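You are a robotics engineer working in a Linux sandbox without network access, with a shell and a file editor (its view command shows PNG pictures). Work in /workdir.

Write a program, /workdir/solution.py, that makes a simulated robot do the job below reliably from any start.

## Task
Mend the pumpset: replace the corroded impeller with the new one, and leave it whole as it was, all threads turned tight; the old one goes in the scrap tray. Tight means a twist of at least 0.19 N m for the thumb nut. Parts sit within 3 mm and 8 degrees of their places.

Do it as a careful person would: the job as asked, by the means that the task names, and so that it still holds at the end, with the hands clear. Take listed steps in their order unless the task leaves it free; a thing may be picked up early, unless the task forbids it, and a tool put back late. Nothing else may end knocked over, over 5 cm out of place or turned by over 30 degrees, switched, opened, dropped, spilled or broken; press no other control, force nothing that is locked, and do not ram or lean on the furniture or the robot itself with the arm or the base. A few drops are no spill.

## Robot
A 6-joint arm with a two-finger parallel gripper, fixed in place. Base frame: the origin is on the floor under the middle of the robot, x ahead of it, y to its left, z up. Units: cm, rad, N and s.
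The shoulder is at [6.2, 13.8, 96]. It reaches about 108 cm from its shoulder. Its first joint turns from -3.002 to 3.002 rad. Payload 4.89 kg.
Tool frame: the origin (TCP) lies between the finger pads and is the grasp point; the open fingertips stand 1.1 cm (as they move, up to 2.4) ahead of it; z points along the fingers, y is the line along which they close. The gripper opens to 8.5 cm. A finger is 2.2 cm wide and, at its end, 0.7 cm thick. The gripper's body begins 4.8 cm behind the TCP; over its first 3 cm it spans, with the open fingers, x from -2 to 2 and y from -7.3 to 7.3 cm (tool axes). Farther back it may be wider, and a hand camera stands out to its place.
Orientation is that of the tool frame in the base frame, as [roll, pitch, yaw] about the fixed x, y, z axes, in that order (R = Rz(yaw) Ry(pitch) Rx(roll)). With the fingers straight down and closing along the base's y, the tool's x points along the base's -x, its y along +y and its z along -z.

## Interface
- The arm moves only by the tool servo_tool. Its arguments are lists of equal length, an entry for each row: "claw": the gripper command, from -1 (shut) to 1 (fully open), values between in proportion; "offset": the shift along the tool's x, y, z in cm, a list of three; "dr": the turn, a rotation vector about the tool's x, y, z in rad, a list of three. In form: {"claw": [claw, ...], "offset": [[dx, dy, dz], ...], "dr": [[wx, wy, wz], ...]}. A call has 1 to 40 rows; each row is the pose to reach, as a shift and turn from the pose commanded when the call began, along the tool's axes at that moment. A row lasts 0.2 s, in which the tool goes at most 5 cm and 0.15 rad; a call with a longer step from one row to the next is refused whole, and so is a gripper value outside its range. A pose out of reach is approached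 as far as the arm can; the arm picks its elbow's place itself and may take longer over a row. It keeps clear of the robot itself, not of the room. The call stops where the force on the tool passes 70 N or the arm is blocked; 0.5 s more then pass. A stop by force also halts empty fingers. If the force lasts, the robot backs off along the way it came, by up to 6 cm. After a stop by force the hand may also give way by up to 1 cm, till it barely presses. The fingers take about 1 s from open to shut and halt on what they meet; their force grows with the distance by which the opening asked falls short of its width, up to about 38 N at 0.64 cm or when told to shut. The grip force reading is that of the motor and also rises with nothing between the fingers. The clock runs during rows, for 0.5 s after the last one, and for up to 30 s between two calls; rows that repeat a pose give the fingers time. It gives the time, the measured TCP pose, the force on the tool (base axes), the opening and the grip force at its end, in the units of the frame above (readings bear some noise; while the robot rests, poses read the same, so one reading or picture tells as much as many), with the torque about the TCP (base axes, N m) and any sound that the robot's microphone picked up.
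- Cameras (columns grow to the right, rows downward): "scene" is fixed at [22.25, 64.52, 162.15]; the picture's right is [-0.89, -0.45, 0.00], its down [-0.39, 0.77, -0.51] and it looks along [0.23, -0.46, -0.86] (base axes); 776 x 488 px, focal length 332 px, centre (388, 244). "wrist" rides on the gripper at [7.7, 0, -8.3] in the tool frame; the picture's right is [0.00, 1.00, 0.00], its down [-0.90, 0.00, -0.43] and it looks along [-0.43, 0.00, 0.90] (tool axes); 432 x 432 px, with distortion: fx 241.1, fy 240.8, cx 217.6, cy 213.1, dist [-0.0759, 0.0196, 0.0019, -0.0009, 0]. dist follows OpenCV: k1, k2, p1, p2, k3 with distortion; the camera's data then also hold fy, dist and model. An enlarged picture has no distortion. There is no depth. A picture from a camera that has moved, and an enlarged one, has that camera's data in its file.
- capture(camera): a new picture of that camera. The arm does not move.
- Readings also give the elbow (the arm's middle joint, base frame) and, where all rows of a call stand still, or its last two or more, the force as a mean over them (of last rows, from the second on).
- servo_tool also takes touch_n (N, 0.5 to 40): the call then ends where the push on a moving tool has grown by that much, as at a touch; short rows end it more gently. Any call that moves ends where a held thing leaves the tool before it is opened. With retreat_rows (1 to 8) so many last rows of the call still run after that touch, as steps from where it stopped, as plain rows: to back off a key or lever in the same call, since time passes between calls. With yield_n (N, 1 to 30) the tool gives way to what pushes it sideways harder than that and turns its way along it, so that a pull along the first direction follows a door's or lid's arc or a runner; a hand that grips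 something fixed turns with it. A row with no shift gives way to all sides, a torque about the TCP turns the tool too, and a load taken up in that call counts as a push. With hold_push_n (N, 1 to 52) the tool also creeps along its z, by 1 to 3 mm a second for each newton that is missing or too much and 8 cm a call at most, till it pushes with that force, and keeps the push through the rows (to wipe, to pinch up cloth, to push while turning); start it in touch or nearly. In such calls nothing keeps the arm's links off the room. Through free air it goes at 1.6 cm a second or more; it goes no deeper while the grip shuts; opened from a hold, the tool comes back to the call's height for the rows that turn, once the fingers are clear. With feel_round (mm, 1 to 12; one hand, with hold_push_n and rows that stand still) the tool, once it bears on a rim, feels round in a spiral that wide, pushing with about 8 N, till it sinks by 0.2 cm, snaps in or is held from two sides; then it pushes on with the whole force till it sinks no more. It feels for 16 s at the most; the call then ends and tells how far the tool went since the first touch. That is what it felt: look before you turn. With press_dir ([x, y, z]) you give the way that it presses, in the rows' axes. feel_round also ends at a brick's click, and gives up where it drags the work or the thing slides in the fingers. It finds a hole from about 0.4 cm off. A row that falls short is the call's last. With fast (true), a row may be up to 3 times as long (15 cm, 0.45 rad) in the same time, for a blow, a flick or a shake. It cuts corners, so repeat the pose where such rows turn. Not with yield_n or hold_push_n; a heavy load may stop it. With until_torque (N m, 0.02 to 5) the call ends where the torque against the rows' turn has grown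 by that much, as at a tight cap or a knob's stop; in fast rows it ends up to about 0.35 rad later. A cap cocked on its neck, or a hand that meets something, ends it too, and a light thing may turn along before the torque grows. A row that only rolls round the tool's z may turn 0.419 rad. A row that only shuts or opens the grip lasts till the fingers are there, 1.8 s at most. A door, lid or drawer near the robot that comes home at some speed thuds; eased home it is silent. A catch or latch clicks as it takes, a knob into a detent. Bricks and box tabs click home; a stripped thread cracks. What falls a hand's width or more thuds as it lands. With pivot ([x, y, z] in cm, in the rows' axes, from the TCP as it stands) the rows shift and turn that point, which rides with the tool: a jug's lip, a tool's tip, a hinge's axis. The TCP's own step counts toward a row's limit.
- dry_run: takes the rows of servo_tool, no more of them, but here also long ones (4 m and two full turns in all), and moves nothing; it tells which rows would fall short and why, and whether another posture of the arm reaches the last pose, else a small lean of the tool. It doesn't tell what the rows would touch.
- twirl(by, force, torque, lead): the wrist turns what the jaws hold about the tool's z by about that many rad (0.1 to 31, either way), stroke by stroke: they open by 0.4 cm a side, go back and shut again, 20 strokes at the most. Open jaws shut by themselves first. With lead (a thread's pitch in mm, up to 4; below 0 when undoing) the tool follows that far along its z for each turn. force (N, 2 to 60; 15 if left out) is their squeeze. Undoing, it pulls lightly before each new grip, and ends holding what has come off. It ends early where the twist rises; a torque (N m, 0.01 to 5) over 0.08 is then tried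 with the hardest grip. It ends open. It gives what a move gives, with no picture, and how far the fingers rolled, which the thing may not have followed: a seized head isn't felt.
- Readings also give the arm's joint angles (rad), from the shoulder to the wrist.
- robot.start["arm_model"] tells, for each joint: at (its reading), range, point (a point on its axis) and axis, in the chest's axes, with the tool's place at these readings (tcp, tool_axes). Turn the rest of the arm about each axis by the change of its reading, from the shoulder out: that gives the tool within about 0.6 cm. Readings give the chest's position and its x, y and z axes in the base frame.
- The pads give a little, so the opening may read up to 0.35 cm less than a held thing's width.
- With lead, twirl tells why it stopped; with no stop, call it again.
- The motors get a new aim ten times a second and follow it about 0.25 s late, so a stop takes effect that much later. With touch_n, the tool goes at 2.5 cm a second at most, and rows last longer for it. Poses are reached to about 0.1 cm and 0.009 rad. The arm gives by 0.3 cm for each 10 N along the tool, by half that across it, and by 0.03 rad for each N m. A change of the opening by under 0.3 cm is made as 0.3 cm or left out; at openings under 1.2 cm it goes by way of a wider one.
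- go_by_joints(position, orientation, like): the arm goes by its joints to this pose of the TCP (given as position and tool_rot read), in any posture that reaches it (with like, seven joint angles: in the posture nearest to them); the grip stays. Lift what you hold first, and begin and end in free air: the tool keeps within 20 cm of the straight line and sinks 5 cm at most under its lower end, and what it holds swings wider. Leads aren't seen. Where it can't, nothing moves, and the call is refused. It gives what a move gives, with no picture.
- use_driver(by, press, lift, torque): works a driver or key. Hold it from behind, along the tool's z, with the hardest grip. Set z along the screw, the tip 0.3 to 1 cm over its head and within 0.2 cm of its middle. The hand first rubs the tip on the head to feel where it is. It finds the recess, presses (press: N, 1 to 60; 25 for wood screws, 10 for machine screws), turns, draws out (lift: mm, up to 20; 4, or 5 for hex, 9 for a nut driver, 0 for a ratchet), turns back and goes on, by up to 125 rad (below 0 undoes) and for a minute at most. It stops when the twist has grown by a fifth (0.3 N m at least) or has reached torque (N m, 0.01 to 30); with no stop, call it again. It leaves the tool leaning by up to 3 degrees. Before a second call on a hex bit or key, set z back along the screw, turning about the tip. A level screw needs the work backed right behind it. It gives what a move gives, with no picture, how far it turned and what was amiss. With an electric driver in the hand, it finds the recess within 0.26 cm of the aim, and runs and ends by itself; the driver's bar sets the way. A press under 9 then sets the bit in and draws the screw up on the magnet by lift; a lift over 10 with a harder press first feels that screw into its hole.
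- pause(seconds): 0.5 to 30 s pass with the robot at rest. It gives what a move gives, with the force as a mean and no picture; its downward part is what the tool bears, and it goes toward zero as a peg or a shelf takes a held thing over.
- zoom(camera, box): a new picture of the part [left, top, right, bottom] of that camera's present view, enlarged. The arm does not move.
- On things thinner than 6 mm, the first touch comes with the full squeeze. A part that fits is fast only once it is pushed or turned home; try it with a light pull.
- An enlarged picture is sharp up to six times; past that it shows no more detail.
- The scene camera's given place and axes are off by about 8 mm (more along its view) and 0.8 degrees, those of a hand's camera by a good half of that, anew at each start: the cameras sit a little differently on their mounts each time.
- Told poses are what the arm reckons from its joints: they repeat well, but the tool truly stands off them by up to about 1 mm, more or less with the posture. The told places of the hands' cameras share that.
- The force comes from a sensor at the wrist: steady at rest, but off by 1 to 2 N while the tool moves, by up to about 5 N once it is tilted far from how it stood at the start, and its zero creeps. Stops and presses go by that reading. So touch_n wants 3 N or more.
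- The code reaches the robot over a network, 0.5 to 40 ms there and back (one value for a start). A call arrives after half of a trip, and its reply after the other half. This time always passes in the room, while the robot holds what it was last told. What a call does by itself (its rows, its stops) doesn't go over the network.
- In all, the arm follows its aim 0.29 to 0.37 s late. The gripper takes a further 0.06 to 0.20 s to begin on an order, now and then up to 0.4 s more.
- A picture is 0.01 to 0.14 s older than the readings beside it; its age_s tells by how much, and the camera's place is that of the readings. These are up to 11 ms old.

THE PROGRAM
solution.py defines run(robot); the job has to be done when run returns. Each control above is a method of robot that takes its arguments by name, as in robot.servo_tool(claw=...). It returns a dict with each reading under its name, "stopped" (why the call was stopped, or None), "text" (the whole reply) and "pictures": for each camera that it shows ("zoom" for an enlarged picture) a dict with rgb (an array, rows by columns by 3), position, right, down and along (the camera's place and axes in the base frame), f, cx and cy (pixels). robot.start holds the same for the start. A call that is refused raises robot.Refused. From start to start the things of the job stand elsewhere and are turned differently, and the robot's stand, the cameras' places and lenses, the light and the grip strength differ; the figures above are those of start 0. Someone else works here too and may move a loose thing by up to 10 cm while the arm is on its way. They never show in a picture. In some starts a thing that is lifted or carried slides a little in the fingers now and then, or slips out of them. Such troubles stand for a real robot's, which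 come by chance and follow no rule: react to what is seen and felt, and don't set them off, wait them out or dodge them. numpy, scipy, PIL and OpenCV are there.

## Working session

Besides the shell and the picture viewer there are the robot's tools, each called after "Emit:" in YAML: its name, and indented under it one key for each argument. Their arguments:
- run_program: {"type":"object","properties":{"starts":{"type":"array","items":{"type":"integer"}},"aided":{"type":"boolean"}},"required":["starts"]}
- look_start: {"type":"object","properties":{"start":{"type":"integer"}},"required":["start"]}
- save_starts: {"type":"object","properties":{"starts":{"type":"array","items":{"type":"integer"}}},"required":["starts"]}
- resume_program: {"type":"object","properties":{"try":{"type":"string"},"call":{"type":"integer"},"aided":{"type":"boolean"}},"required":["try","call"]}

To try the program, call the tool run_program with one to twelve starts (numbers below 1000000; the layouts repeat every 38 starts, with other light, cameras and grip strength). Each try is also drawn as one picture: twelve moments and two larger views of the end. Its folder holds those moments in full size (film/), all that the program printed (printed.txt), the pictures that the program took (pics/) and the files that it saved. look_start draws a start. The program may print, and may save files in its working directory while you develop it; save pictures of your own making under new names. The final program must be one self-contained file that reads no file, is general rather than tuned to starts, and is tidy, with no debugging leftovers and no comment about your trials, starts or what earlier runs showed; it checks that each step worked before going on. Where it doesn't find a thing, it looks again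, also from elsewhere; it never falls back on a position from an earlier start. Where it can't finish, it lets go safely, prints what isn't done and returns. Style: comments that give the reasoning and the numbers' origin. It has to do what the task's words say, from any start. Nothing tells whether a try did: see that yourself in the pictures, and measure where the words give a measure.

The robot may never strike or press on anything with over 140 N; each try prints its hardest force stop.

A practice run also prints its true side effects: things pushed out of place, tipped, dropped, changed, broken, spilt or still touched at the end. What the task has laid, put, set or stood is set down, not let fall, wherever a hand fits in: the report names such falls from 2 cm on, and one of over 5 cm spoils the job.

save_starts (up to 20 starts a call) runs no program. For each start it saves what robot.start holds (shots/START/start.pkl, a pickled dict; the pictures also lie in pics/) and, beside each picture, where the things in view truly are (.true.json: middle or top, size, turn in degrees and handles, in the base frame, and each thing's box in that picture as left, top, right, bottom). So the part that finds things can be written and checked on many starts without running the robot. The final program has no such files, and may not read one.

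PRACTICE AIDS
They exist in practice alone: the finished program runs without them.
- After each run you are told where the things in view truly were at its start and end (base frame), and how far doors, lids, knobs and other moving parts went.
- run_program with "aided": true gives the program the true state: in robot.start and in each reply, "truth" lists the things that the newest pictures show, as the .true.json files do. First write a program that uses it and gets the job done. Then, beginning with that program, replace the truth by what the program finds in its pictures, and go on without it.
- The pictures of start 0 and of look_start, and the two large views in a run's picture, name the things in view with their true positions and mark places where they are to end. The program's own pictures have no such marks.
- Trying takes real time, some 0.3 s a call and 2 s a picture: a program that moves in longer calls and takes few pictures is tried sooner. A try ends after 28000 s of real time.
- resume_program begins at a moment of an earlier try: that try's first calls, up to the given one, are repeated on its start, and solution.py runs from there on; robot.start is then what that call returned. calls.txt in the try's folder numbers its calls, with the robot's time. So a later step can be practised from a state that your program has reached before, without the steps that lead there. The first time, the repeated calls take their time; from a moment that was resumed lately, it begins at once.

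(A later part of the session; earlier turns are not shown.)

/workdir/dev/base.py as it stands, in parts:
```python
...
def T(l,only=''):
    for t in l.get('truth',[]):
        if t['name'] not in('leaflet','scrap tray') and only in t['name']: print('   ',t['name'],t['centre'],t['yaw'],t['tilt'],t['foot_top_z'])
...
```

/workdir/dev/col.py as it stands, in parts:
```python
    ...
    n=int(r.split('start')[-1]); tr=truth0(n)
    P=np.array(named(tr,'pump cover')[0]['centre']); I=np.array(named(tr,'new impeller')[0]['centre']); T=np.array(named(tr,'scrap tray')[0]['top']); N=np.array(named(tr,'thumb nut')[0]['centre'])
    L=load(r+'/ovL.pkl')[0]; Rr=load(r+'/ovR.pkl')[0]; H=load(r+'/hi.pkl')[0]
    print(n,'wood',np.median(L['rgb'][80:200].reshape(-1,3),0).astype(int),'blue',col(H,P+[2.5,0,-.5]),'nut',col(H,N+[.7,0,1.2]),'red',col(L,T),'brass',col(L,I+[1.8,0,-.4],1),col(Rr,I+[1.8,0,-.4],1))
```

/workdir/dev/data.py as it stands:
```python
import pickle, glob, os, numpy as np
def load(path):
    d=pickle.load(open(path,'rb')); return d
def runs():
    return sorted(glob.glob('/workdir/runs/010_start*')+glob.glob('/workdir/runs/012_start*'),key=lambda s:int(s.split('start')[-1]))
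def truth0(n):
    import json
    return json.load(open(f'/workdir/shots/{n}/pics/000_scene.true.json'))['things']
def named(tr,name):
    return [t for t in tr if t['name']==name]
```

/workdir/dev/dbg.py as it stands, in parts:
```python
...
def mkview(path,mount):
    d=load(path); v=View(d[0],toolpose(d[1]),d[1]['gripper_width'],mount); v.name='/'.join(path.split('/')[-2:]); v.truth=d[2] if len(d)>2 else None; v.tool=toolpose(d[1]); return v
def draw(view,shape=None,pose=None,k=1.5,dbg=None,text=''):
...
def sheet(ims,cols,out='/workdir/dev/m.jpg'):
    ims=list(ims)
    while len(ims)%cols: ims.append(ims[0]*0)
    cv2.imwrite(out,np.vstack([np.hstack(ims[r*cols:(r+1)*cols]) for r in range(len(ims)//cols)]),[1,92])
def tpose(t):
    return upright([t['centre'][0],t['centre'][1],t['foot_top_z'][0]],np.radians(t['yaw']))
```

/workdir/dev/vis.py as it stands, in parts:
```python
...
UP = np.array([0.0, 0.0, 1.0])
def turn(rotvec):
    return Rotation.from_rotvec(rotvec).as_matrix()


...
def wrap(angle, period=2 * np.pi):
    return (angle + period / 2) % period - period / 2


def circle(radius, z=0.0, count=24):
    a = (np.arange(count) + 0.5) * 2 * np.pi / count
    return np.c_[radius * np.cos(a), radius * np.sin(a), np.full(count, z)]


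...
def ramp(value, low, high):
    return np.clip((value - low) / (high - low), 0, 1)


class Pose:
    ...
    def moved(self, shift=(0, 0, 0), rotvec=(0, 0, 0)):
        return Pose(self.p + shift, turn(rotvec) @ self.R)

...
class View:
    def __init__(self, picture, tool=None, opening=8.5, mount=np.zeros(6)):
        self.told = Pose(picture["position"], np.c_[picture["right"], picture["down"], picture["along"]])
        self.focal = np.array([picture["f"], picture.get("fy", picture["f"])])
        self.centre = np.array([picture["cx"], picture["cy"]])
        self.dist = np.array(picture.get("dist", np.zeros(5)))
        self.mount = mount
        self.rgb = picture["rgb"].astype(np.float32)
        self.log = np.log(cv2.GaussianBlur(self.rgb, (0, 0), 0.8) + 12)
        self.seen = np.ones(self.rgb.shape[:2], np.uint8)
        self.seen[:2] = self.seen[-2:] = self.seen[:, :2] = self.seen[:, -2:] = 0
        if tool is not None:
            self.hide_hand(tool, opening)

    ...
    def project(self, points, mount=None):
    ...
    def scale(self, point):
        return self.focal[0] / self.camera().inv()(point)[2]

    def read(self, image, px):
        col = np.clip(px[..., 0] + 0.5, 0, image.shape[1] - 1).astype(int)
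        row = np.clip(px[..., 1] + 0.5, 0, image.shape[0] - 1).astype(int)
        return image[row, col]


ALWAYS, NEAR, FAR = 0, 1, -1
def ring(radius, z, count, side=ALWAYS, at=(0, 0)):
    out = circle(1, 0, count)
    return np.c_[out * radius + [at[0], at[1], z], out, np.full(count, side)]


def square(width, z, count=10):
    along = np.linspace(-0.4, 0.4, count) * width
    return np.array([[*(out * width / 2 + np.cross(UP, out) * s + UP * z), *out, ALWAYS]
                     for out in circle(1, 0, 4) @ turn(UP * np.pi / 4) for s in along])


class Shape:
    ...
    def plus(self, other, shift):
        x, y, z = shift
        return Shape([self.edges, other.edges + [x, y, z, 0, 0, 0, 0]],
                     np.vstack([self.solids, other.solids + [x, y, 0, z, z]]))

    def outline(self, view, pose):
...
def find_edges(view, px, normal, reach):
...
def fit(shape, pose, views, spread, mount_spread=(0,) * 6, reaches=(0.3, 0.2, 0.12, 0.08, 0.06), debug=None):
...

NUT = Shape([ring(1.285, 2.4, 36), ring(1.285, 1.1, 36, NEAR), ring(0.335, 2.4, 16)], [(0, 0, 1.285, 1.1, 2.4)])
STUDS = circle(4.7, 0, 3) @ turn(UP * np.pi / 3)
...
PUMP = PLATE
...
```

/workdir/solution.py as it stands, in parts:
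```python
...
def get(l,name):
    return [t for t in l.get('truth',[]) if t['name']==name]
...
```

View /workdir/dev/m.jpg

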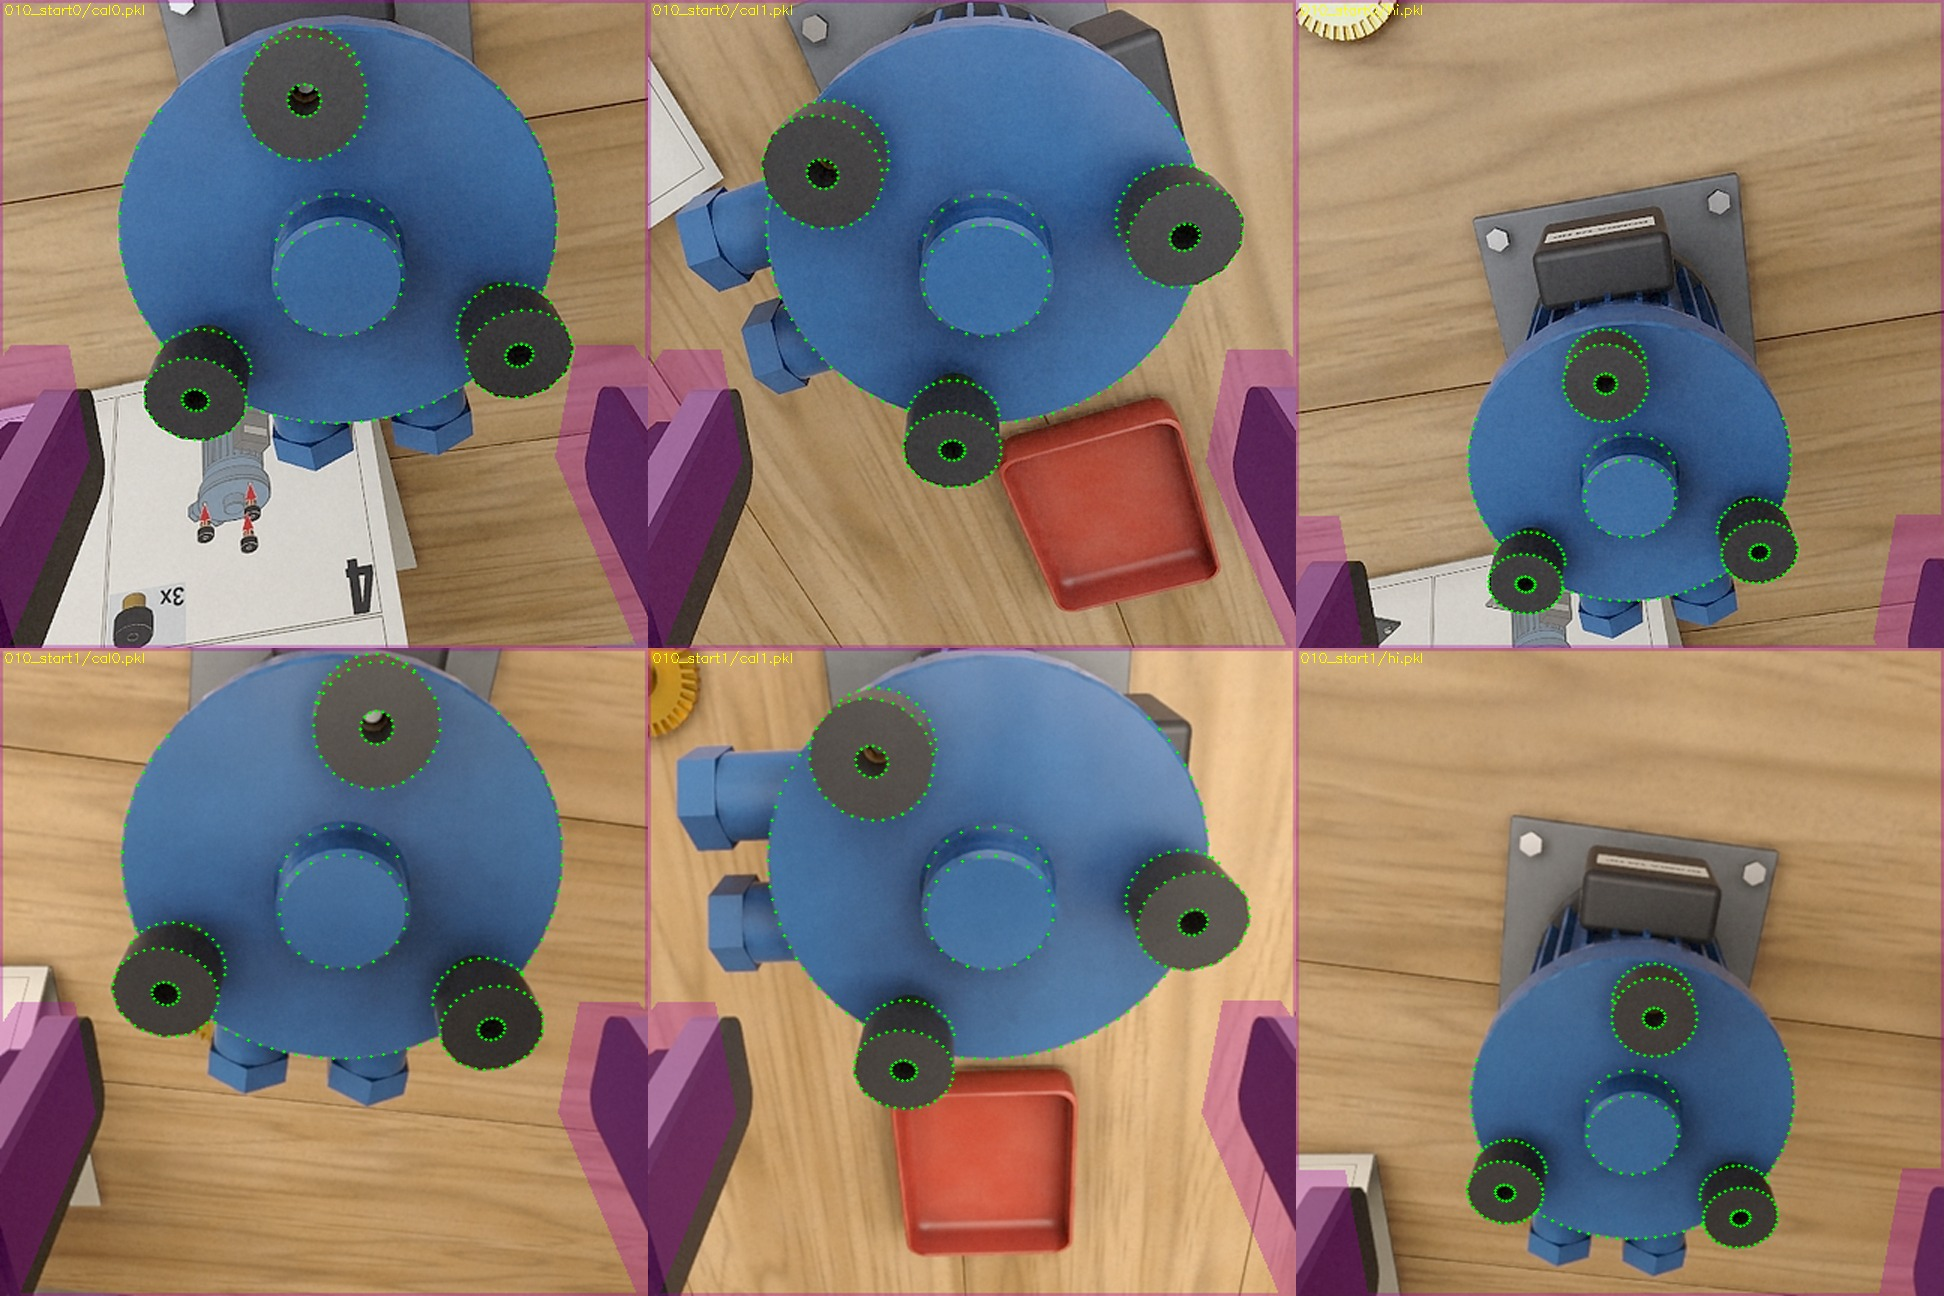

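```bash
cd /workdir/dev && cat >> dbg.py <<'EOF'
def measure(rings, cases, solids, reach=0.08, iters=3):
    """rings: list of dict(r,z,side,at list); cases: list of (view,pose). Estimates r,z of each ring."""
    for g in rings:
        r,z=g['r'],g['z']
        for it in range(iters):
            A=[];b=[];st=[]
            for v,p in cases:
                for at in g.get('at',[(0,0)]):
                    e=square(2*r,z) if g.get('sq') else ring(r,z,48,g.get('side',0),at)
                    sh=Shape([e],solids); pts,px,nm=sh.outline(v,p)
                    if len(pts)==0: continue
                    sc=v.scale(p.p); miss,s,seen=find_edges(v,px,nm,max(2,reach*sc))
                    idx=[np.argmin(np.linalg.norm(e[:,:3]-q,axis=1)) for q in pts]; out=e[idx,3:6]
                    jr=np.sum((v.project(p(pts+1e-3*out))-px)*nm,1)/1e-3/sc; jz=np.sum((v.project(p(pts+1e-3*UP))-px)*nm,1)/1e-3/sc
                    k=seen&(s>0.02); A.append(np.c_[jr,jz][k]); b.append(miss[k]/sc); st.append(s[seen])
            A=np.vstack(A); b=np.concatenate(b); x=np.zeros(2)
            for _ in range(10):
                w=1/(1+((b-A@x)/0.025)**2); x=np.linalg.solve(A.T*w@A+np.diag([1e-3,g.get('zw',1)]),A.T@(w*b))
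            r+=x[0]; z+=x[1]
        res=b-A@x
        print(g.get('name',''),'r %.3f z %.3f'%(r,z),'mad %.3f'%np.median(np.abs(res)),'in %.2f'%np.mean(np.abs(res)<.045),'strength',np.percentile(np.concatenate(st),[10,50,90]),len(b))
EOF
cat > t2.py <<'EOF'
from dbg import *
import time
cal={}; cases=[]
for r in runs():
    n=int(r.split('start')[-1]); tr=truth0(n); P=tpose(named(tr,'pump cover')[0]).moved(rotvec=[0,0,-np.pi/2])
    m=np.zeros(6); vs=[mkview(f,m) for f in sorted(glob.glob(r+'/cal*.pkl'))+[r+'/hi.pkl']]
    t=time.time()
    p,q=fit(PUMP,P,vs,[.5,.5,.01,0,0,.1],[.5,.5,.5,.01,.01,.01],reaches=(1,.8,.6,.4,.3,.2,.12,.08,.06))
    N=np.mean([t['centre'] for t in named(tr,'thumb nut')],0)
    print(n,(p.p-N)[:2],round(np.degrees(p.yaw),2),m,round(q,2),round(time.time()-t,2))
    cal[n]=(m,p.p,p.R); cases+=[(v,p) for v in vs]
pickle.dump(cal,open('cal.pkl','wb'))
at=[tuple(s[:2]) for s in STUDS]
measure([dict(name='nut top',r=1.285,z=3.1,at=at),dict(name='nut top far',r=1.285,z=3.1,at=at,side=FAR),dict(name='nut bot',r=1.285,z=1.8,at=at,side=NEAR),dict(name='hole',r=.335,z=3.1,at=at),
 dict(name='rim far',r=5.78,z=.65,side=FAR),dict(name='boss top',r=1.55,z=2.35),dict(name='boss foot',r=1.66,z=.7,side=NEAR)],cases,PUMP.solids-[0,0,.05,0,0])
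EOF
python3 t2.py
```

```text
0 [0.034 0.066] -134.92 [-0.364 -0.257 -0.125  0.004 -0.002  0.004] 0.78 0.15
1 [-0.081 -0.018] 179.93 [-0.41   0.067 -0.038  0.001 -0.     0.001] 0.71 0.14
2 [0.059 0.067] -134.85 [-0.004  0.294 -0.214 -0.001  0.011  0.001] 0.65 0.16
3 [ 0.104 -0.019] -135.06 [ 0.007 -0.398 -0.565  0.001  0.001  0.003] 0.69 0.14
4 [0.03  0.101] -134.78 [-0.211 -0.059 -0.201  0.001  0.002 -0.   ] 0.72 0.14
5 [0.113 0.005] -135.09 [ 0.209  0.247 -0.472  0.    -0.003  0.004] 0.71 0.14
6 [-0.192 -0.03 ] -134.94 [ 0.245 -0.295  0.547 -0.004 -0.001  0.001] 0.77 0.15
7 [-0.07  -0.047] -134.94 [ 0.137  0.171  0.329 -0.005 -0.    -0.006] 0.74 0.15
8 [-0.119  0.043] -134.89 [-0.084 -0.394  0.279 -0.004 -0.007 -0.003] 0.74 0.15
9 [-0.092  0.022] -134.97 [ 0.134  0.209 -0.786 -0.002 -0.003 -0.003] 0.69 0.14
10 [-0.06 -0.06] -135.13 [ 0.104 -0.199 -0.781 -0.007  0.005 -0.002] 0.75 0.15
11 [-0.081 -0.007] -134.97 [-0.162  0.007  0.419  0.001 -0.001  0.003] 0.76 0.16
12 [-0.022 -0.074] -134.88 [ 0.544 -0.478 -0.799  0.005  0.001 -0.005] 0.7 0.09
13 [-0.057  0.021] -135.03 [ 0.2   -0.158 -0.662 -0.001 -0.005 -0.001] 0.65 0.09
14 [-0.077 -0.013] -134.7 [-0.062 -0.292 -0.337  0.001  0.001 -0.002] 0.75 0.09
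15 [0.021 0.064] -135.0 [-0.332 -0.029  0.411 -0.006 -0.001  0.003] 0.7 0.09
16 [-0.036  0.005] -134.69 [-0.068  0.144 -0.596 -0.002  0.004 -0.002] 0.72 0.09
18 [-0.108  0.007] -134.95 [-0.099 -0.019 -0.65   0.001 -0.004  0.002] 0.7 0.09
19 [ 0.035 -0.047] -179.97 [ 0.421 -0.295  0.568 -0.009  0.007  0.001] 0.66 0.09
20 [ 0.001 -0.003] -135.04 [ 0.647 -0.171 -0.492  0.008 -0.     0.004] 0.65 0.09
22 [ 0.021 -0.12 ] 179.98 [-0.036  0.117  1.066  0.002  0.003  0.   ] 0.76 0.09
24 [ 0.019 -0.032] -134.93 [ 0.356  0.003 -0.446 -0.004 -0.005  0.003] 0.71 0.09
25 [-0.003 -0.037] -135.03 [-0.145 -0.257  0.089  0.008  0.003  0.004] 0.75 0.09
29 [-0.027  0.015] -135.08 [ 0.539  0.001 -1.415 -0.     0.001 -0.004] 0.68 0.09
nut top r 1.272 z 3.106 mad 0.015 in 0.93 strength [0.16  0.385 0.793] 17017
nut top far r 1.263 z 3.124 mad 0.014 in 0.97 strength [0.206 0.455 0.807] 9556
nut bot r 1.266 z 1.922 mad 0.018 in 0.89 strength [0.136 0.275 0.693] 7594
hole r 0.301 z 3.138 mad 0.014 in 0.94 strength [0.566 0.819 1.177] 17248
rim far r 5.793 z 0.600 mad 0.014 in 0.94 strength [0.201 0.375 0.546] 3191
boss top r 1.507 z 2.372 mad 0.010 in 0.95 strength [0.068 0.194 0.475] 5666
boss foot r 1.676 z 1.007 mad 0.010 in 0.93 strength [0.062 0.156 0.297] 2487
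```

```bash
cd /workdir/dev && python3 - <<'EOF'
s=open('vis.py').read()
i=s.index('NUT = Shape')
s=s[:i]+'''NUT = Shape([ring(1.27, 2.4, 36), ring(1.27, 1.2, 36, NEAR), ring(0.3, 2.4, 20)], [(0, 0, 1.27, 1.2, 2.4)])
STUDS = circle(4.7, 0, 3) @ turn(UP * np.pi / 3)
PLATE = Shape([ring(5.79, 0.58, 96, FAR), ring(1.505, 2.35, 32), ring(1.675, 1.0, 32, NEAR)], [(0, 0, 5.79, 0, 0.58), (0, 0, 1.675, 1.0, 2.2)])
PUMP = PLATE
for s in STUDS:
    PUMP = PUMP.plus(NUT, s + UP * 0.7)
IMPELLER = Shape([square(0.9, 2.4), ring(1.0, 2.4, 32)], [(0, 0, 1.1, 0.9, 2.3)])
'''
open('vis.py','w').write(s)
EOF
sed -i "s/r=1.285,z=3.1/r=1.27,z=3.1/g; s/r=1.285,z=1.8/r=1.27,z=1.9/; s/r=.335/r=.3/; s/r=1.66,z=.7/r=1.675,z=1.0/; s/r=1.55,z=2.35/r=1.5,z=2.35/" t2.py && python3 t2.py | tail -12
cat > t3.py <<'EOF'
from dbg import *
cal=load('cal.pkl'); ims=[]; cases=[]
for r in runs():
    n=int(r.split('start')[-1])
    if not os.path.exists(r+'/held.pkl'): continue
    m=cal[n][0].copy(); vs=[mkview(r+f'/{k}.pkl',m) for k in('impB','held')]
    for v in vs:
        I=tpose(named(v.truth,'new impeller')[0])
        p,q=fit(IMPELLER,I,[v],[.3,.3,0,0,0,.1])
        print(n,v.name,p.p-I.p,np.degrees(p.yaw-I.yaw).round(1),round(q,2),I.p); cases.append((v,p))
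        if n in(0,1,4): ims.append(draw(v,IMPELLER,p))
sheet(ims,3)
measure([dict(name='bore',r=.45,z=2.4,sq=1,zw=1e3),dict(name='hub top',r=1.0,z=2.4)],cases,IMPELLER.solids-[0,0,.05,0,0])
# radial profile of edge strength over (r,z)
import itertools
def strength(r,z,side):
    out=[]
    for v,p in cases:
        pts,px,nm=Shape([ring(r,z,72,side)],IMPELLER.solids-[0,0,.1,0,0]).outline(v,p)
        if len(px)==0: continue
        g=lambda s:cv2.remap(v.log,*np.moveaxis((px+s*nm)[:,None],2,0).astype(np.float32),cv2.INTER_LINEAR)[:,0]
        k=v.read(v.seen,px)>0
        out.append(np.linalg.norm(g(.7)-g(-.7),axis=1)[k])
    return np.mean(np.minimum(np.concatenate(out),.5)) if out else 0
rs=np.arange(.8,3.2,.025); zs=np.arange(-.1,2.6,.05)
M=[np.array([[strength(r,z,s) for r in rs] for z in zs[::-1]]) for s in(NEAR,FAR)]
im=np.hstack(M); im=cv2.applyColorMap((np.nan_to_num(im)/np.nanmax(im)*255).astype(np.uint8),cv2.COLORMAP_JET); cv2.imwrite('m2.png',cv2.resize(im,None,fx=8,fy=8,interpolation=cv2.INTER_NEAREST))
for A in M:
    A=np.nan_to_num(A); pk=(A==ndimage.maximum_filter(A,5))&(A>.08)
    print([(round(rs[j],3),round(zs[::-1][i],2),round(A[i,j],2)) for i,j in zip(*np.nonzero(pk))].__repr__().replace('np.float64','').replace('np.float32',''))
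EOF
python3 t3.py
```

```text
20 [ 0.001 -0.006] -135.12 [ 0.65  -0.159 -0.438  0.009 -0.001  0.006] 0.89 0.09
22 [ 0.018 -0.117] -179.99 [-0.035  0.117  1.1    0.003  0.003 -0.001] 0.94 0.09
24 [ 0.018 -0.029] -134.94 [ 0.341  0.006 -0.39  -0.003 -0.004  0.003] 0.92 0.09
25 [-0.004 -0.039] -135.07 [-0.148 -0.242  0.122  0.009  0.003  0.005] 0.96 0.09
29 [-0.028  0.018] -135.09 [ 0.562  0.016 -1.364  0.    -0.001 -0.004] 0.9 0.09
nut top r 1.270 z 3.087 mad 0.014 in 0.96 strength [0.161 0.385 0.793] 17048
nut top far r 1.264 z 3.098 mad 0.013 in 0.99 strength [0.205 0.456 0.806] 9565
nut bot r 1.258 z 1.888 mad 0.016 in 0.92 strength [0.136 0.275 0.693] 7597
hole r 0.302 z 3.118 mad 0.012 in 0.96 strength [0.567 0.821 1.179] 17265
rim far r 5.781 z 0.589 mad 0.014 in 0.93 strength [0.199 0.374 0.546] 3212
boss top r 1.503 z 2.361 mad 0.009 in 0.95 strength [0.068 0.194 0.476] 5666
boss foot r 1.671 z 0.990 mad 0.010 in 0.93 strength [0.063 0.157 0.296] 2486
0 010_start0/impB.pkl [0.088 0.014 0.   ] 0.0 0.99 [59.9 38.3 74. ]
0 010_start0/held.pkl [0.019 0.009 0.   ] 0.1 1.0 [59.9 38.3 74. ]
1 010_start1/impB.pkl [-0.122  0.013  0.   ] 0.1 0.92 [74.4 16.2 74. ]
1 010_start1/held.pkl [-0.125  0.056  0.   ] -0.2 1.0 [74.4 16.2 74. ]
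2 010_start2/impB.pkl [0.041 0.035 0.   ] -0.3 1.0 [52.9 34.1 74. ]
2 010_start2/held.pkl [0.045 0.031 0.   ] 0.0 1.0 [52.9 34.1 74. ]
3 010_start3/impB.pkl [0.065 0.014 0.   ] -0.1 1.0 [66.  48.8 74. ]
3 010_start3/held.pkl [ 0.051 -0.008  0.   ] 0.0 0.97 [66.  48.8 74. ]
4 010_start4/impB.pkl [0.013 0.075 0.   ] 0.0 1.0 [43.1 30.9 74. ]
4 010_start4/held.pkl [0.047 0.118 0.   ] 0.1 1.0 [43.1 30.9 74. ]
5 010_start5/impB.pkl [ 0.11  -0.047  0.   ] -0.0 0.99 [34.3 61.6 74. ]
5 010_start5/held.pkl [ 0.161 -0.037  0.   ] -0.0 0.99 [34.3 61.6 74. ]
7 010_start7/impB.pkl [-0.094 -0.01   0.   ] 0.0 0.99 [65.2 41.5 74. ]
7 010_start7/held.pkl [-0.068  0.045  0.   ] 0.1 1.0 [65.2 41.5 74. ]
8 010_start8/impB.pkl [-0.105  0.111  0.   ] -0.1 0.98 [57.  42.9 74. ]
8 010_start8/held.pkl [-0.165  0.025  0.   ] -0.1 1.0 [57.1 43.  74. ]
10 010_start10/impB.pkl [-0.045 -0.036  0.   ] 0.0 0.98 [61.2 46.1 74. ]
10 010_start10/held.pkl [-0.106 -0.006  0.   ] 0.0 0.98 [61.3 46.1 74. ]
11 010_start11/impB.pkl [-0.1   -0.002  0.   ] 0.1 1.0 [53.9 35.  74. ]
11 010_start11/held.pkl [-0.044 -0.037  0.   ] 0.0 0.98 [53.9 35.  74. ]
bore r 0.429 z 2.398 mad 0.005 in 1.00 strength [0.399 0.746 1.01 ] 800
hub top r 0.998 z 2.398 mad 0.007 in 0.98 strength [0.107 0.336 0.828] 798
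[((2.275), (2.55), (0.09)), ((2.5), (2.55), (0.08)), ((3.15), (2.55), (0.11)), ((2.9), (2.5), (0.12)), ((1.725), (2.45), (0.12)), ((1.0), (2.4), (0.44)), ((2.85), (2.3), (0.12)), ((1.1), (2.25), (0.41)), ((3.025), (2.25), (0.12)), ((2.075), (2.2), (0.08)), ((1.775), (2.1), (0.13)), ((2.9), (1.95), (0.13)), ((1.65), (1.9), (0.13)), ((2.675), (1.8), (0.11)), ((2.95), (1.75), (0.11)), ((2.6), (1.55), (0.12)), ((0.95), (1.1), (0.09)), ((1.1), (1.0), (0.42)), ((2.35), (0.8), (0.28)), ((1.25), (0.75), (0.4)), ((2.975), (0.6), (0.29)), ((2.325), (0.4), (0.16)), ((2.925), (0.25), (0.28)), ((2.925), (0.0), (0.25))]
[((1.775), (2.55), (0.08)), ((1.0), (2.4), (0.29)), ((1.9), (2.35), (0.09)), ((1.1), (2.3), (0.24)), ((1.975), (2.25), (0.09)), ((1.85), (2.1), (0.08)), ((2.175), (1.95), (0.1)), ((0.975), (1.9), (0.3)), ((1.075), (1.65), (0.24)), ((2.4), (1.6), (0.09)), ((2.25), (1.55), (0.13)), ((1.1), (1.35), (0.25)), ((2.625), (1.3), (0.12)), ((1.2), (1.15), (0.25)), ((2.3), (1.15), (0.13)), ((1.125), (1.1), (0.24)), ((2.775), (1.1), (0.12)), ((0.975), (1.0), (0.2)), ((1.225), (1.0), (0.26)), ((1.1), (0.85), (0.23)), ((1.25), (0.8), (0.27)), ((2.35), (0.8), (0.22)), ((2.925), (0.75), (0.19)), ((0.925), (0.55), (0.16)), ((1.125), (0.5), (0.24)), ((2.975), (0.4), (0.26)), ((1.15), (0.25), (0.24)), ((2.4), (0.15), (0.09)), ((0.925), (0.0), (0.2)), ((1.175), (-0.05), (0.24)), ((2.425), (-0.1), (0.09)), ((2.525), (-0.1), (0.09))]
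```

View /workdir/dev/m.jpg

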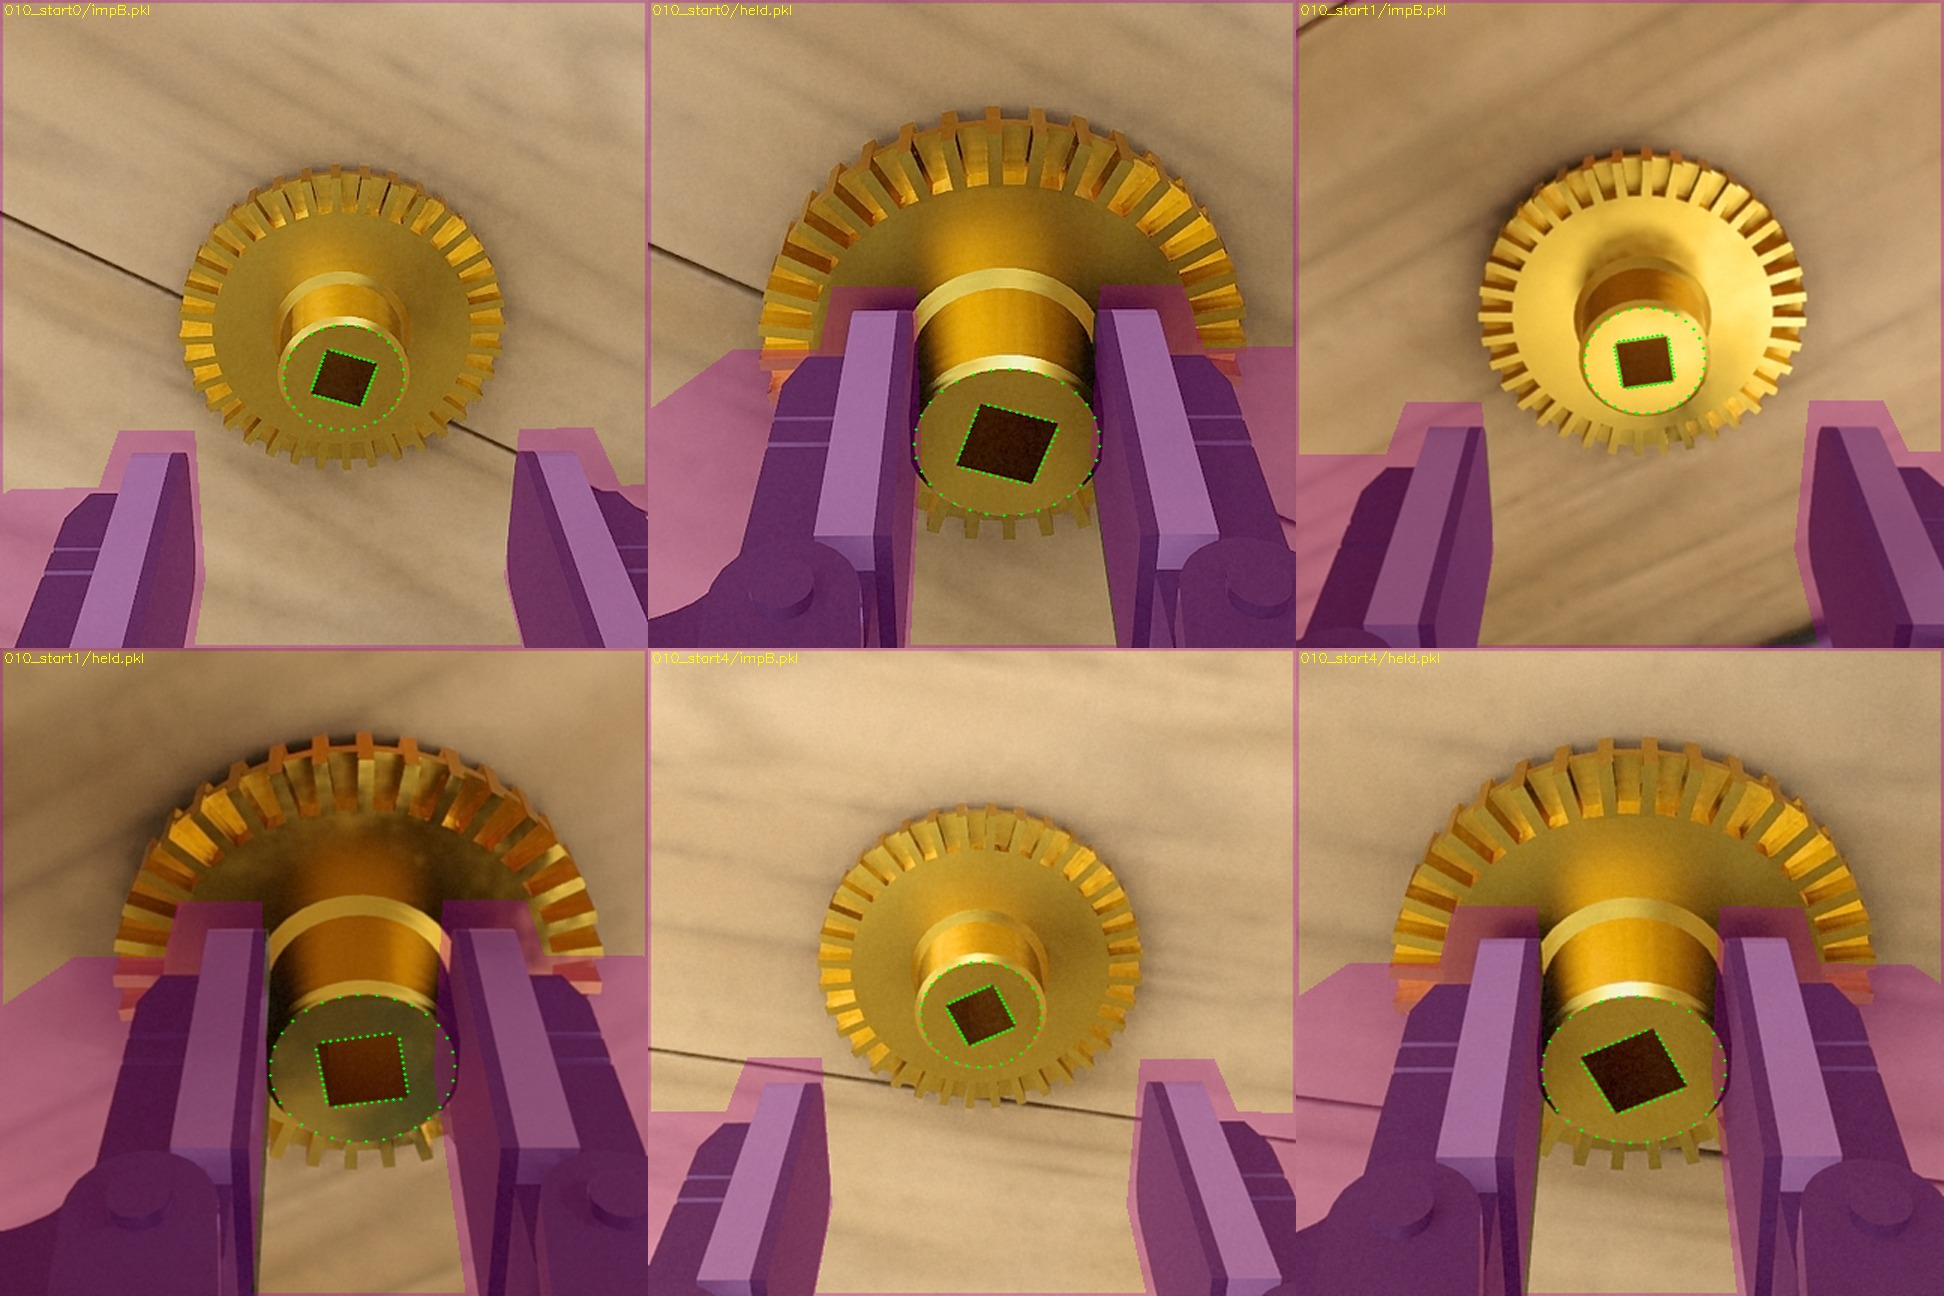

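```bash
cd /workdir/dev && cat >> dbg.py <<'EOF'
def estrength(cases,e,solids):
    out=[]
    for v,p in cases:
        pts,px,nm=Shape([e],solids).outline(v,p)
        if len(px)==0: continue
        g=lambda s:cv2.remap(v.log,*np.moveaxis((px+s*nm)[:,None],2,0).astype(np.float32),cv2.INTER_LINEAR)[:,0]
        k=v.read(v.seen,px)>0
        out.append(np.linalg.norm(g(.7)-g(-.7),axis=1)[k])
    return float(np.nan_to_num(np.mean(np.minimum(np.concatenate(out),.5)))) if out else 0
def peaks(cases,solids,rs,zs,thr=.08):
    for s in(NEAR,FAR):
        A=np.array([[estrength(cases,ring(r,z,72,s),solids) for r in rs] for z in zs]); pk=(A==ndimage.maximum_filter(A,5))&(A>thr)
        print(s,[(round(float(rs[j]),3),round(float(zs[i]),2),round(float(A[i,j]),2)) for i,j in zip(*np.nonzero(pk))])
EOF
cat > t4.py <<'EOF'
from dbg import *
cal=load('cal.pkl'); ims=[]; cases=[]
for r in runs():
    n=int(r.split('start')[-1])
    if not os.path.exists(r+'/held.pkl'): continue
    for k in('impB','held'):
        v=mkview(r+f'/{k}.pkl',cal[n][0].copy()); I=tpose(named(v.truth,'new impeller')[0]); cases.append((v,fit(IMPELLER,I,[v],[.3,.3,0,0,0,.1])[0]))
def tooth(r,z,ph,side=0):
    e=ring(r,z,36,side); R=turn(UP*np.radians(ph)); e[:,:3]=e[:,:3]@R.T; e[:,3:6]=e[:,3:6]@R.T; return e
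for ph in range(0,10): print(ph,[round(estrength(cases,tooth(r,z,ph,s),IMPELLER.solids),2) for r,z,s in[(2.35,.8,0),(2.95,.8,0),(2.95,.8,FAR),(2.95,0,NEAR)]])
C=PLATE
for s in STUDS: C=Shape([C.edges,ring(.4,.7,16,0,s[:2])],C.solids)
cc=[];nc=[]
for n in(1,3,8,11):
    r=f'/workdir/runs/011_start{n}'
    for k in('cparked','cheld','cheld2'):
        v=mkview(r+f'/{k}.pkl',cal[n][0].copy()); I=tpose(named(v.truth,'pump cover')[0]).moved(rotvec=[0,0,-np.pi/2]); p,q=fit(C,I,[v],[.3,.3,.1,0,0,.05]); print(v.name,p.p-I.p,np.degrees(wrap(p.yaw-I.yaw)).round(1),round(q,2))
        if k=='cparked': cc.append((v,p))
        if n==1: ims.append(draw(v,C,p,1.1))
    for j in range(3):
      for k in('parked','held','held2'):
        if not os.path.exists(r+f'/n{j}{k}.pkl'): continue
        v=mkview(r+f'/n{j}{k}.pkl',cal[n][0].copy()); I=tpose(min(named(v.truth,'thumb nut'),key=lambda t:np.linalg.norm(t['centre']-v.tool.p))); p,q=fit(NUT,I,[v],[.3,.3,.3,0,0,0]); print(v.name,v.tool.R.T@(p.p-I.p),round(q,2)); nc.append((v,p))
        if n in(1,11) and j==1: ims.append(draw(v,NUT,p,1.1))
sheet(ims,3)
peaks(cc,C.solids-[0,0,.3,0,0],np.arange(5.5,6,.02),np.arange(-.1,.9,.04))
measure([dict(name='hole',r=.4,z=.7,at=[s[:2] for s in STUDS],zw=30),dict(name='rim near',r=5.79,z=0,side=NEAR,zw=30)],cc,C.solids-[0,0,.1,0,0])
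EOF
python3 t4.py
```

```text
0 [0.3, 0.12, 0.12, 0.16]
1 [0.29, 0.13, 0.12, 0.17]
2 [0.29, 0.16, 0.14, 0.2]
3 [0.17, 0.19, 0.19, 0.26]
4 [0.05, 0.28, 0.34, 0.37]
5 [0.05, 0.3, 0.37, 0.39]
6 [0.06, 0.28, 0.34, 0.37]
7 [0.18, 0.19, 0.22, 0.29]
8 [0.3, 0.16, 0.15, 0.21]
9 [0.31, 0.13, 0.12, 0.17]
011_start1/cparked.pkl [-0.067  0.013 -0.028] 0.8 0.79
011_start1/cheld.pkl [-0.05  -0.022 -0.   ] 0.0 0.97
011_start1/cheld2.pkl [-0.042 -0.021 -0.009] 0.0 1.0
011_start1/n0parked.pkl [ 0.012 -0.014  0.029] 0.94
011_start1/n0held.pkl [ 0.099  0.013 -0.016] 0.99
011_start1/n0held2.pkl [-0.003 -0.01  -0.015] 0.97
011_start1/n1parked.pkl [ 0.063 -0.026  0.055] 0.94
011_start1/n1held.pkl [0.062 0.028 0.019] 0.95
011_start1/n1held2.pkl [ 0.054  0.006 -0.001] 0.91
011_start1/n2parked.pkl [ 0.08  -0.031  0.048] 0.93
011_start1/n2held.pkl [0.057 0.005 0.003] 0.92
011_start1/n2held2.pkl [ 0.091 -0.016  0.042] 0.96
011_start3/cparked.pkl [0.077 0.004 0.002] -1.0 0.77
011_start3/cheld.pkl [0.133 0.017 0.005] -0.8 0.82
011_start3/cheld2.pkl [ 0.063 -0.012  0.034] 0.1 0.88
011_start3/n0parked.pkl [-0.032 -0.017  0.016] 0.98
011_start3/n0held.pkl [-0.065 -0.062 -0.021] 0.98
011_start3/n0held2.pkl [-0.05  -0.038  0.005] 1.0
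011_start3/n1held.pkl [-0.048 -0.119 -0.045] 0.95
011_start3/n2parked.pkl [-0.045 -0.039  0.014] 0.97
011_start3/n2held.pkl [-0.11  -0.091 -0.034] 0.97
011_start3/n2held2.pkl [-0.073  0.002 -0.001] 0.9
011_start8/cparked.pkl [-0.133 -0.013 -0.008] 0.8 0.82
011_start8/cheld.pkl [-0.085  0.044 -0.   ] 0.5 0.9
011_start8/cheld2.pkl [-0.132  0.052  0.017] -0.1 0.96
011_start8/n0parked.pkl [0.032 0.053 0.018] 0.96
011_start8/n0held.pkl [ 0.059  0.121 -0.048] 0.98
011_start8/n0held2.pkl [0.078 0.047 0.002] 1.0
011_start8/n1parked.pkl [0.028 0.079 0.002] 1.0
011_start8/n1held.pkl [ 0.058  0.083 -0.018] 0.98
011_start8/n1held2.pkl [ 0.1    0.127 -0.011] 0.99
011_start8/n2parked.pkl [ 0.009  0.096 -0.011] 0.99
011_start8/n2held.pkl [ 0.049  0.122 -0.016] 0.93
011_start8/n2held2.pkl [0.026 0.082 0.013] 0.99
011_start11/cparked.pkl [-0.022 -0.056  0.012] 0.8 0.8
011_start11/cheld.pkl [-0.086 -0.02  -0.   ] -0.0 0.97
011_start11/cheld2.pkl [0.016 0.041 0.022] -0.0 0.99
011_start11/n0parked.pkl [0.008 0.038 0.014] 0.99
011_start11/n0held.pkl [ 0.021  0.062 -0.046] 0.98
011_start11/n0held2.pkl [ 0.018  0.041 -0.013] 1.0
011_start11/n1parked.pkl [0.036 0.112 0.005] 1.0
011_start11/n1held.pkl [ 0.041  0.098 -0.002] 0.97
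011_start11/n1held2.pkl [ 0.034  0.03  -0.04 ] 1.0
011_start11/n2parked.pkl [0.027 0.061 0.01 ] 0.98
011_start11/n2held.pkl [ 0.106  0.054 -0.033] 0.99
011_start11/n2held2.pkl [ 0.033  0.071 -0.021] 0.96
1 [(5.78, 0.42, 0.38), (5.68, 0.5, 0.3), (5.7, 0.66, 0.31), (5.8, 0.66, 0.38), (5.72, 0.86, 0.3)]
-1 [(5.86, -0.02, 0.14), (5.8, 0.54, 0.43)]
hole r 0.351 z 0.716 mad 0.039 in 0.61 strength [0.425 0.627 0.841] 519
rim near r 5.746 z 0.001 mad 0.021 in 0.95 strength [0.241 0.277 0.323] 43
```

View /workdir/dev/m.jpg

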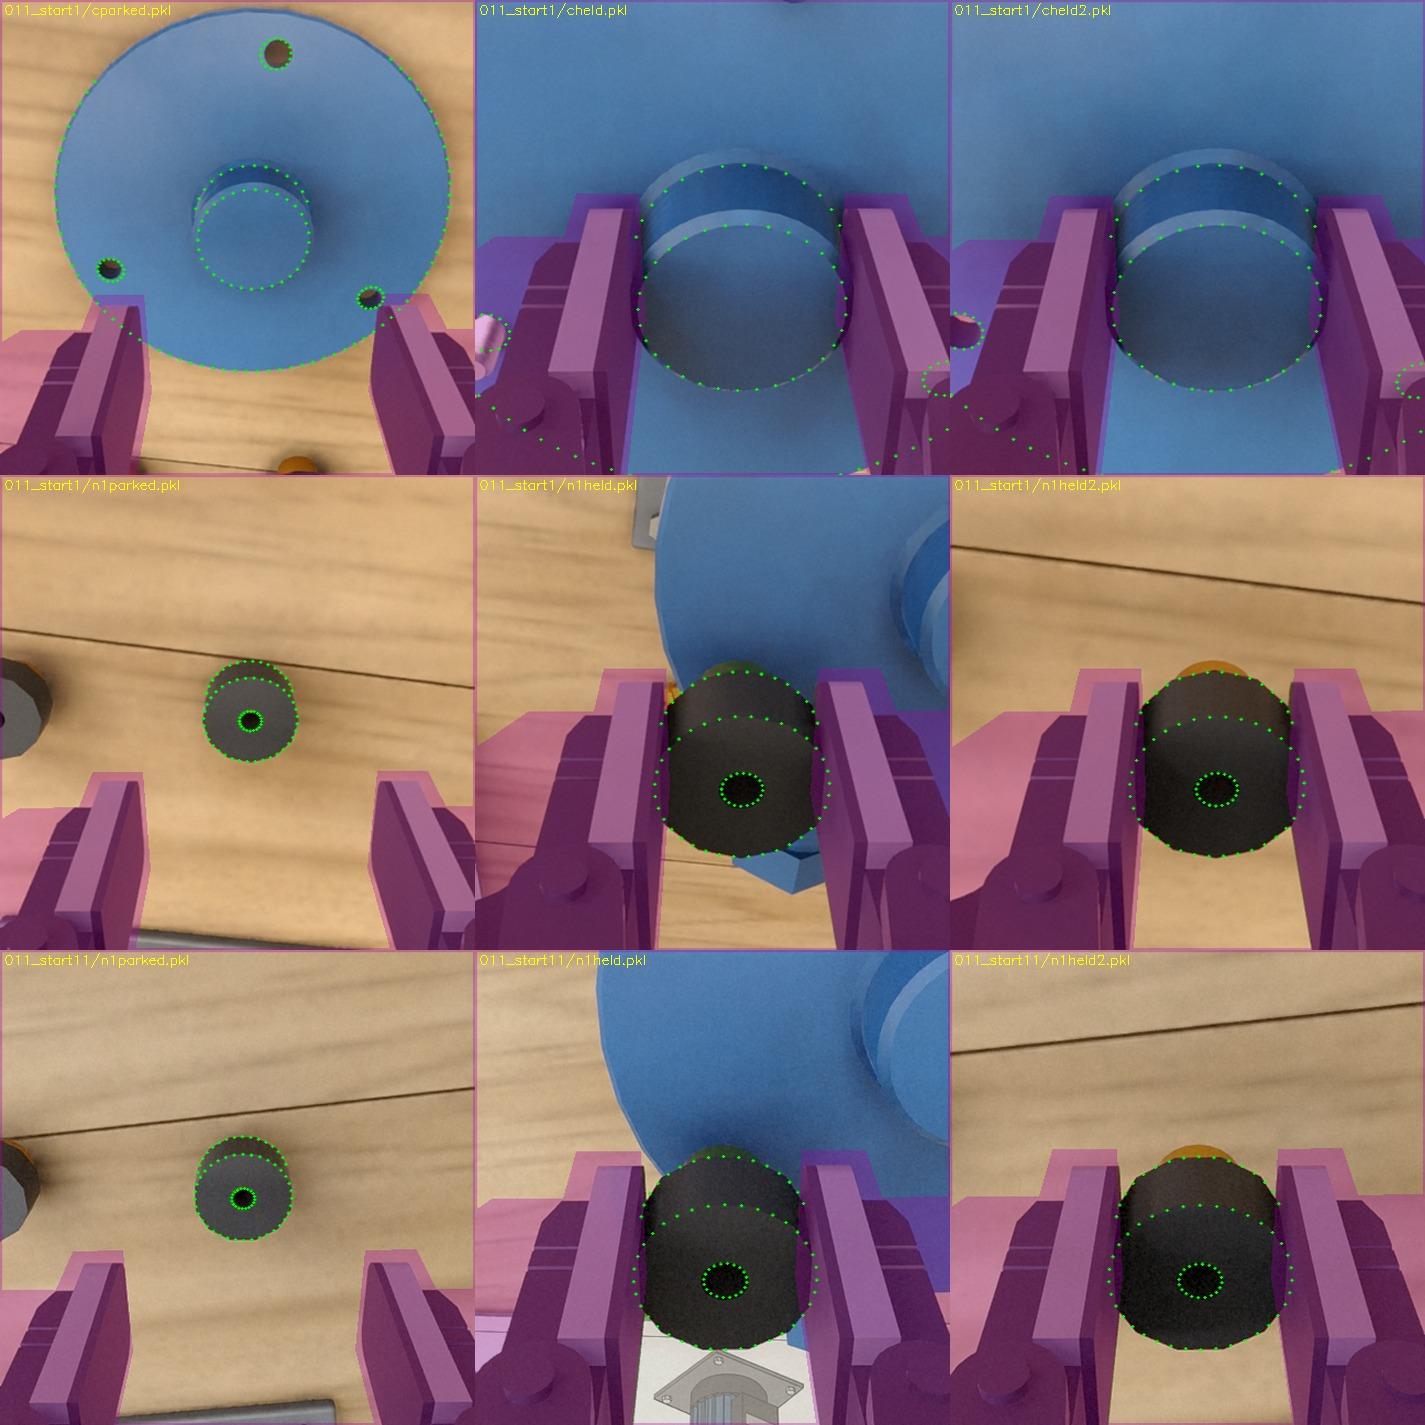

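```bash
cd /workdir/dev && python3 - <<'EOF'
s=open('vis.py').read()
i=s.index('NUT = Shape')
s=s[:i]+'''NUT = Shape([ring(1.27, 2.4, 36), ring(1.26, 1.2, 36, NEAR), ring(0.3, 2.4, 20)], [(0, 0, 1.26, 1.2, 2.4)])
STUDS = circle(4.7, 0, 3) @ turn(UP * np.pi / 3)
PLATE = Shape([ring(5.79, 0.57, 96, FAR), ring(1.5, 2.35, 32), ring(1.67, 1.0, 32, NEAR)], [(0, 0, 5.7, 0, 0.57), (0, 0, 1.67, 1.0, 2.2)])
PUMP = PLATE
for s in STUDS:
    PUMP = PUMP.plus(NUT, s + UP * 0.7)
COVER = Shape([PLATE.edges, ring(5.68, 0.7, 96, NEAR)] + [ring(0.34, 0.7, 20, at=s) for s in STUDS], PLATE.solids)
def spun(e,a):
    R=turn(UP*a); return np.c_[e[:,:3]@R.T,e[:,3:6]@R.T,e[:,6]]
IMPELLER = Shape([square(0.86, 2.4), ring(1.0, 2.4, 32), ring(1.1, 1.0, 32, NEAR), ring(1.25, 0.8, 32, NEAR), ring(2.35, 0.8, 36), spun(ring(2.95, 0.8, 36),np.pi/36)], [(0, 0, 1.1, 1.0, 2.3)])

def colours(view):
    r, g, b = np.moveaxis(view.log, 2, 0)
    warmth, yellow = r - b, 2 * g - r - b
    plain = (view.seen > 0) & (warmth > 0.2) & (warmth < 0.9) & (r - g < 0.42) & (g > 4.1)
    w0, y0, g0 = (np.median(c[plain]) if plain.any() else d for c, d in ((warmth, 0.55), (yellow, 0.1), (g, 4.9)))
    out = {}
    out['blue'] = ramp(-warmth, 0.35, 0.7)
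    out['red'] = ramp(r - g, 0.6, 0.85)
    out['green'] = ramp(g - r, 0.1, 0.25) * ramp(g - b, 0.0, 0.1)
    out['black'] = ramp(g0 - g, 0.35, 0.65) * ramp(-np.abs(warmth - w0 + 0.55), -0.45, -0.25)
    local = cv2.medianBlur(np.clip(yellow * 128 + 128, 0, 255).astype(np.uint8), 101) / 128 - 1
    out['brass'] = ramp(yellow - np.clip(local, y0-0.06, y0+0.06), 0.03, 0.2) * ramp(warmth, -0.05, 0.1)
    wood = (np.abs(warmth - w0) < 0.33) & (np.abs(yellow - y0) < 0.16) & (g > g0 - 0.8)
    wood = cv2.medianBlur(wood.astype(np.uint8), 5)
    out['wood'] = (wood & view.seen).astype(np.float32)
    return out

def vote(view, maps, template, places, yaws=(0.0,)):
    scores = []
    for yaw in yaws:
        total = 0
        for points, colour, weight in template:
            px = view.project(places[:, None] + points @ turn(UP * yaw).T)
            seen = view.read(view.seen, px)
            total = total + weight * np.sum(view.read(maps[colour], px) * seen, 1) / np.maximum(seen.sum(1), 0.6 * len(points))
        scores.append(total)
    return np.max(scores, 0), np.asarray(yaws)[np.argmax(scores, 0)]
def disc(radius,z):
    return np.vstack([circle(radius*k,z,n) for k,n in((.3,4),(.6,8),(.85,14))])
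'''
open('vis.py','w').write(s)
EOF
cat > t5.py <<'EOF'
from dbg import *
cal=load('cal.pkl'); ims=[]
for r in runs():
    n=int(r.split('start')[-1]); v=mkview(r+'/ovR.pkl',cal[n][0].copy()); c=colours(v)
    im=np.zeros((432,432,3)); 
    for k,col in dict(wood=(60,80,110),blue=(255,80,0),red=(0,0,255),black=(130,130,130),brass=(0,255,255),green=(0,255,0)).items(): im+=c[k][...,None]*np.array(col)
    im[v.seen==0]*=.3
    im=cv2.resize(im.clip(0,255).astype(np.uint8),(300,300),interpolation=cv2.INTER_AREA); cv2.putText(im,str(n),(4,14),0,.5,(255,255,255)); ims.append(im)
sheet(ims,6)
EOF
python3 t5.py
```

```text
(no output)
```

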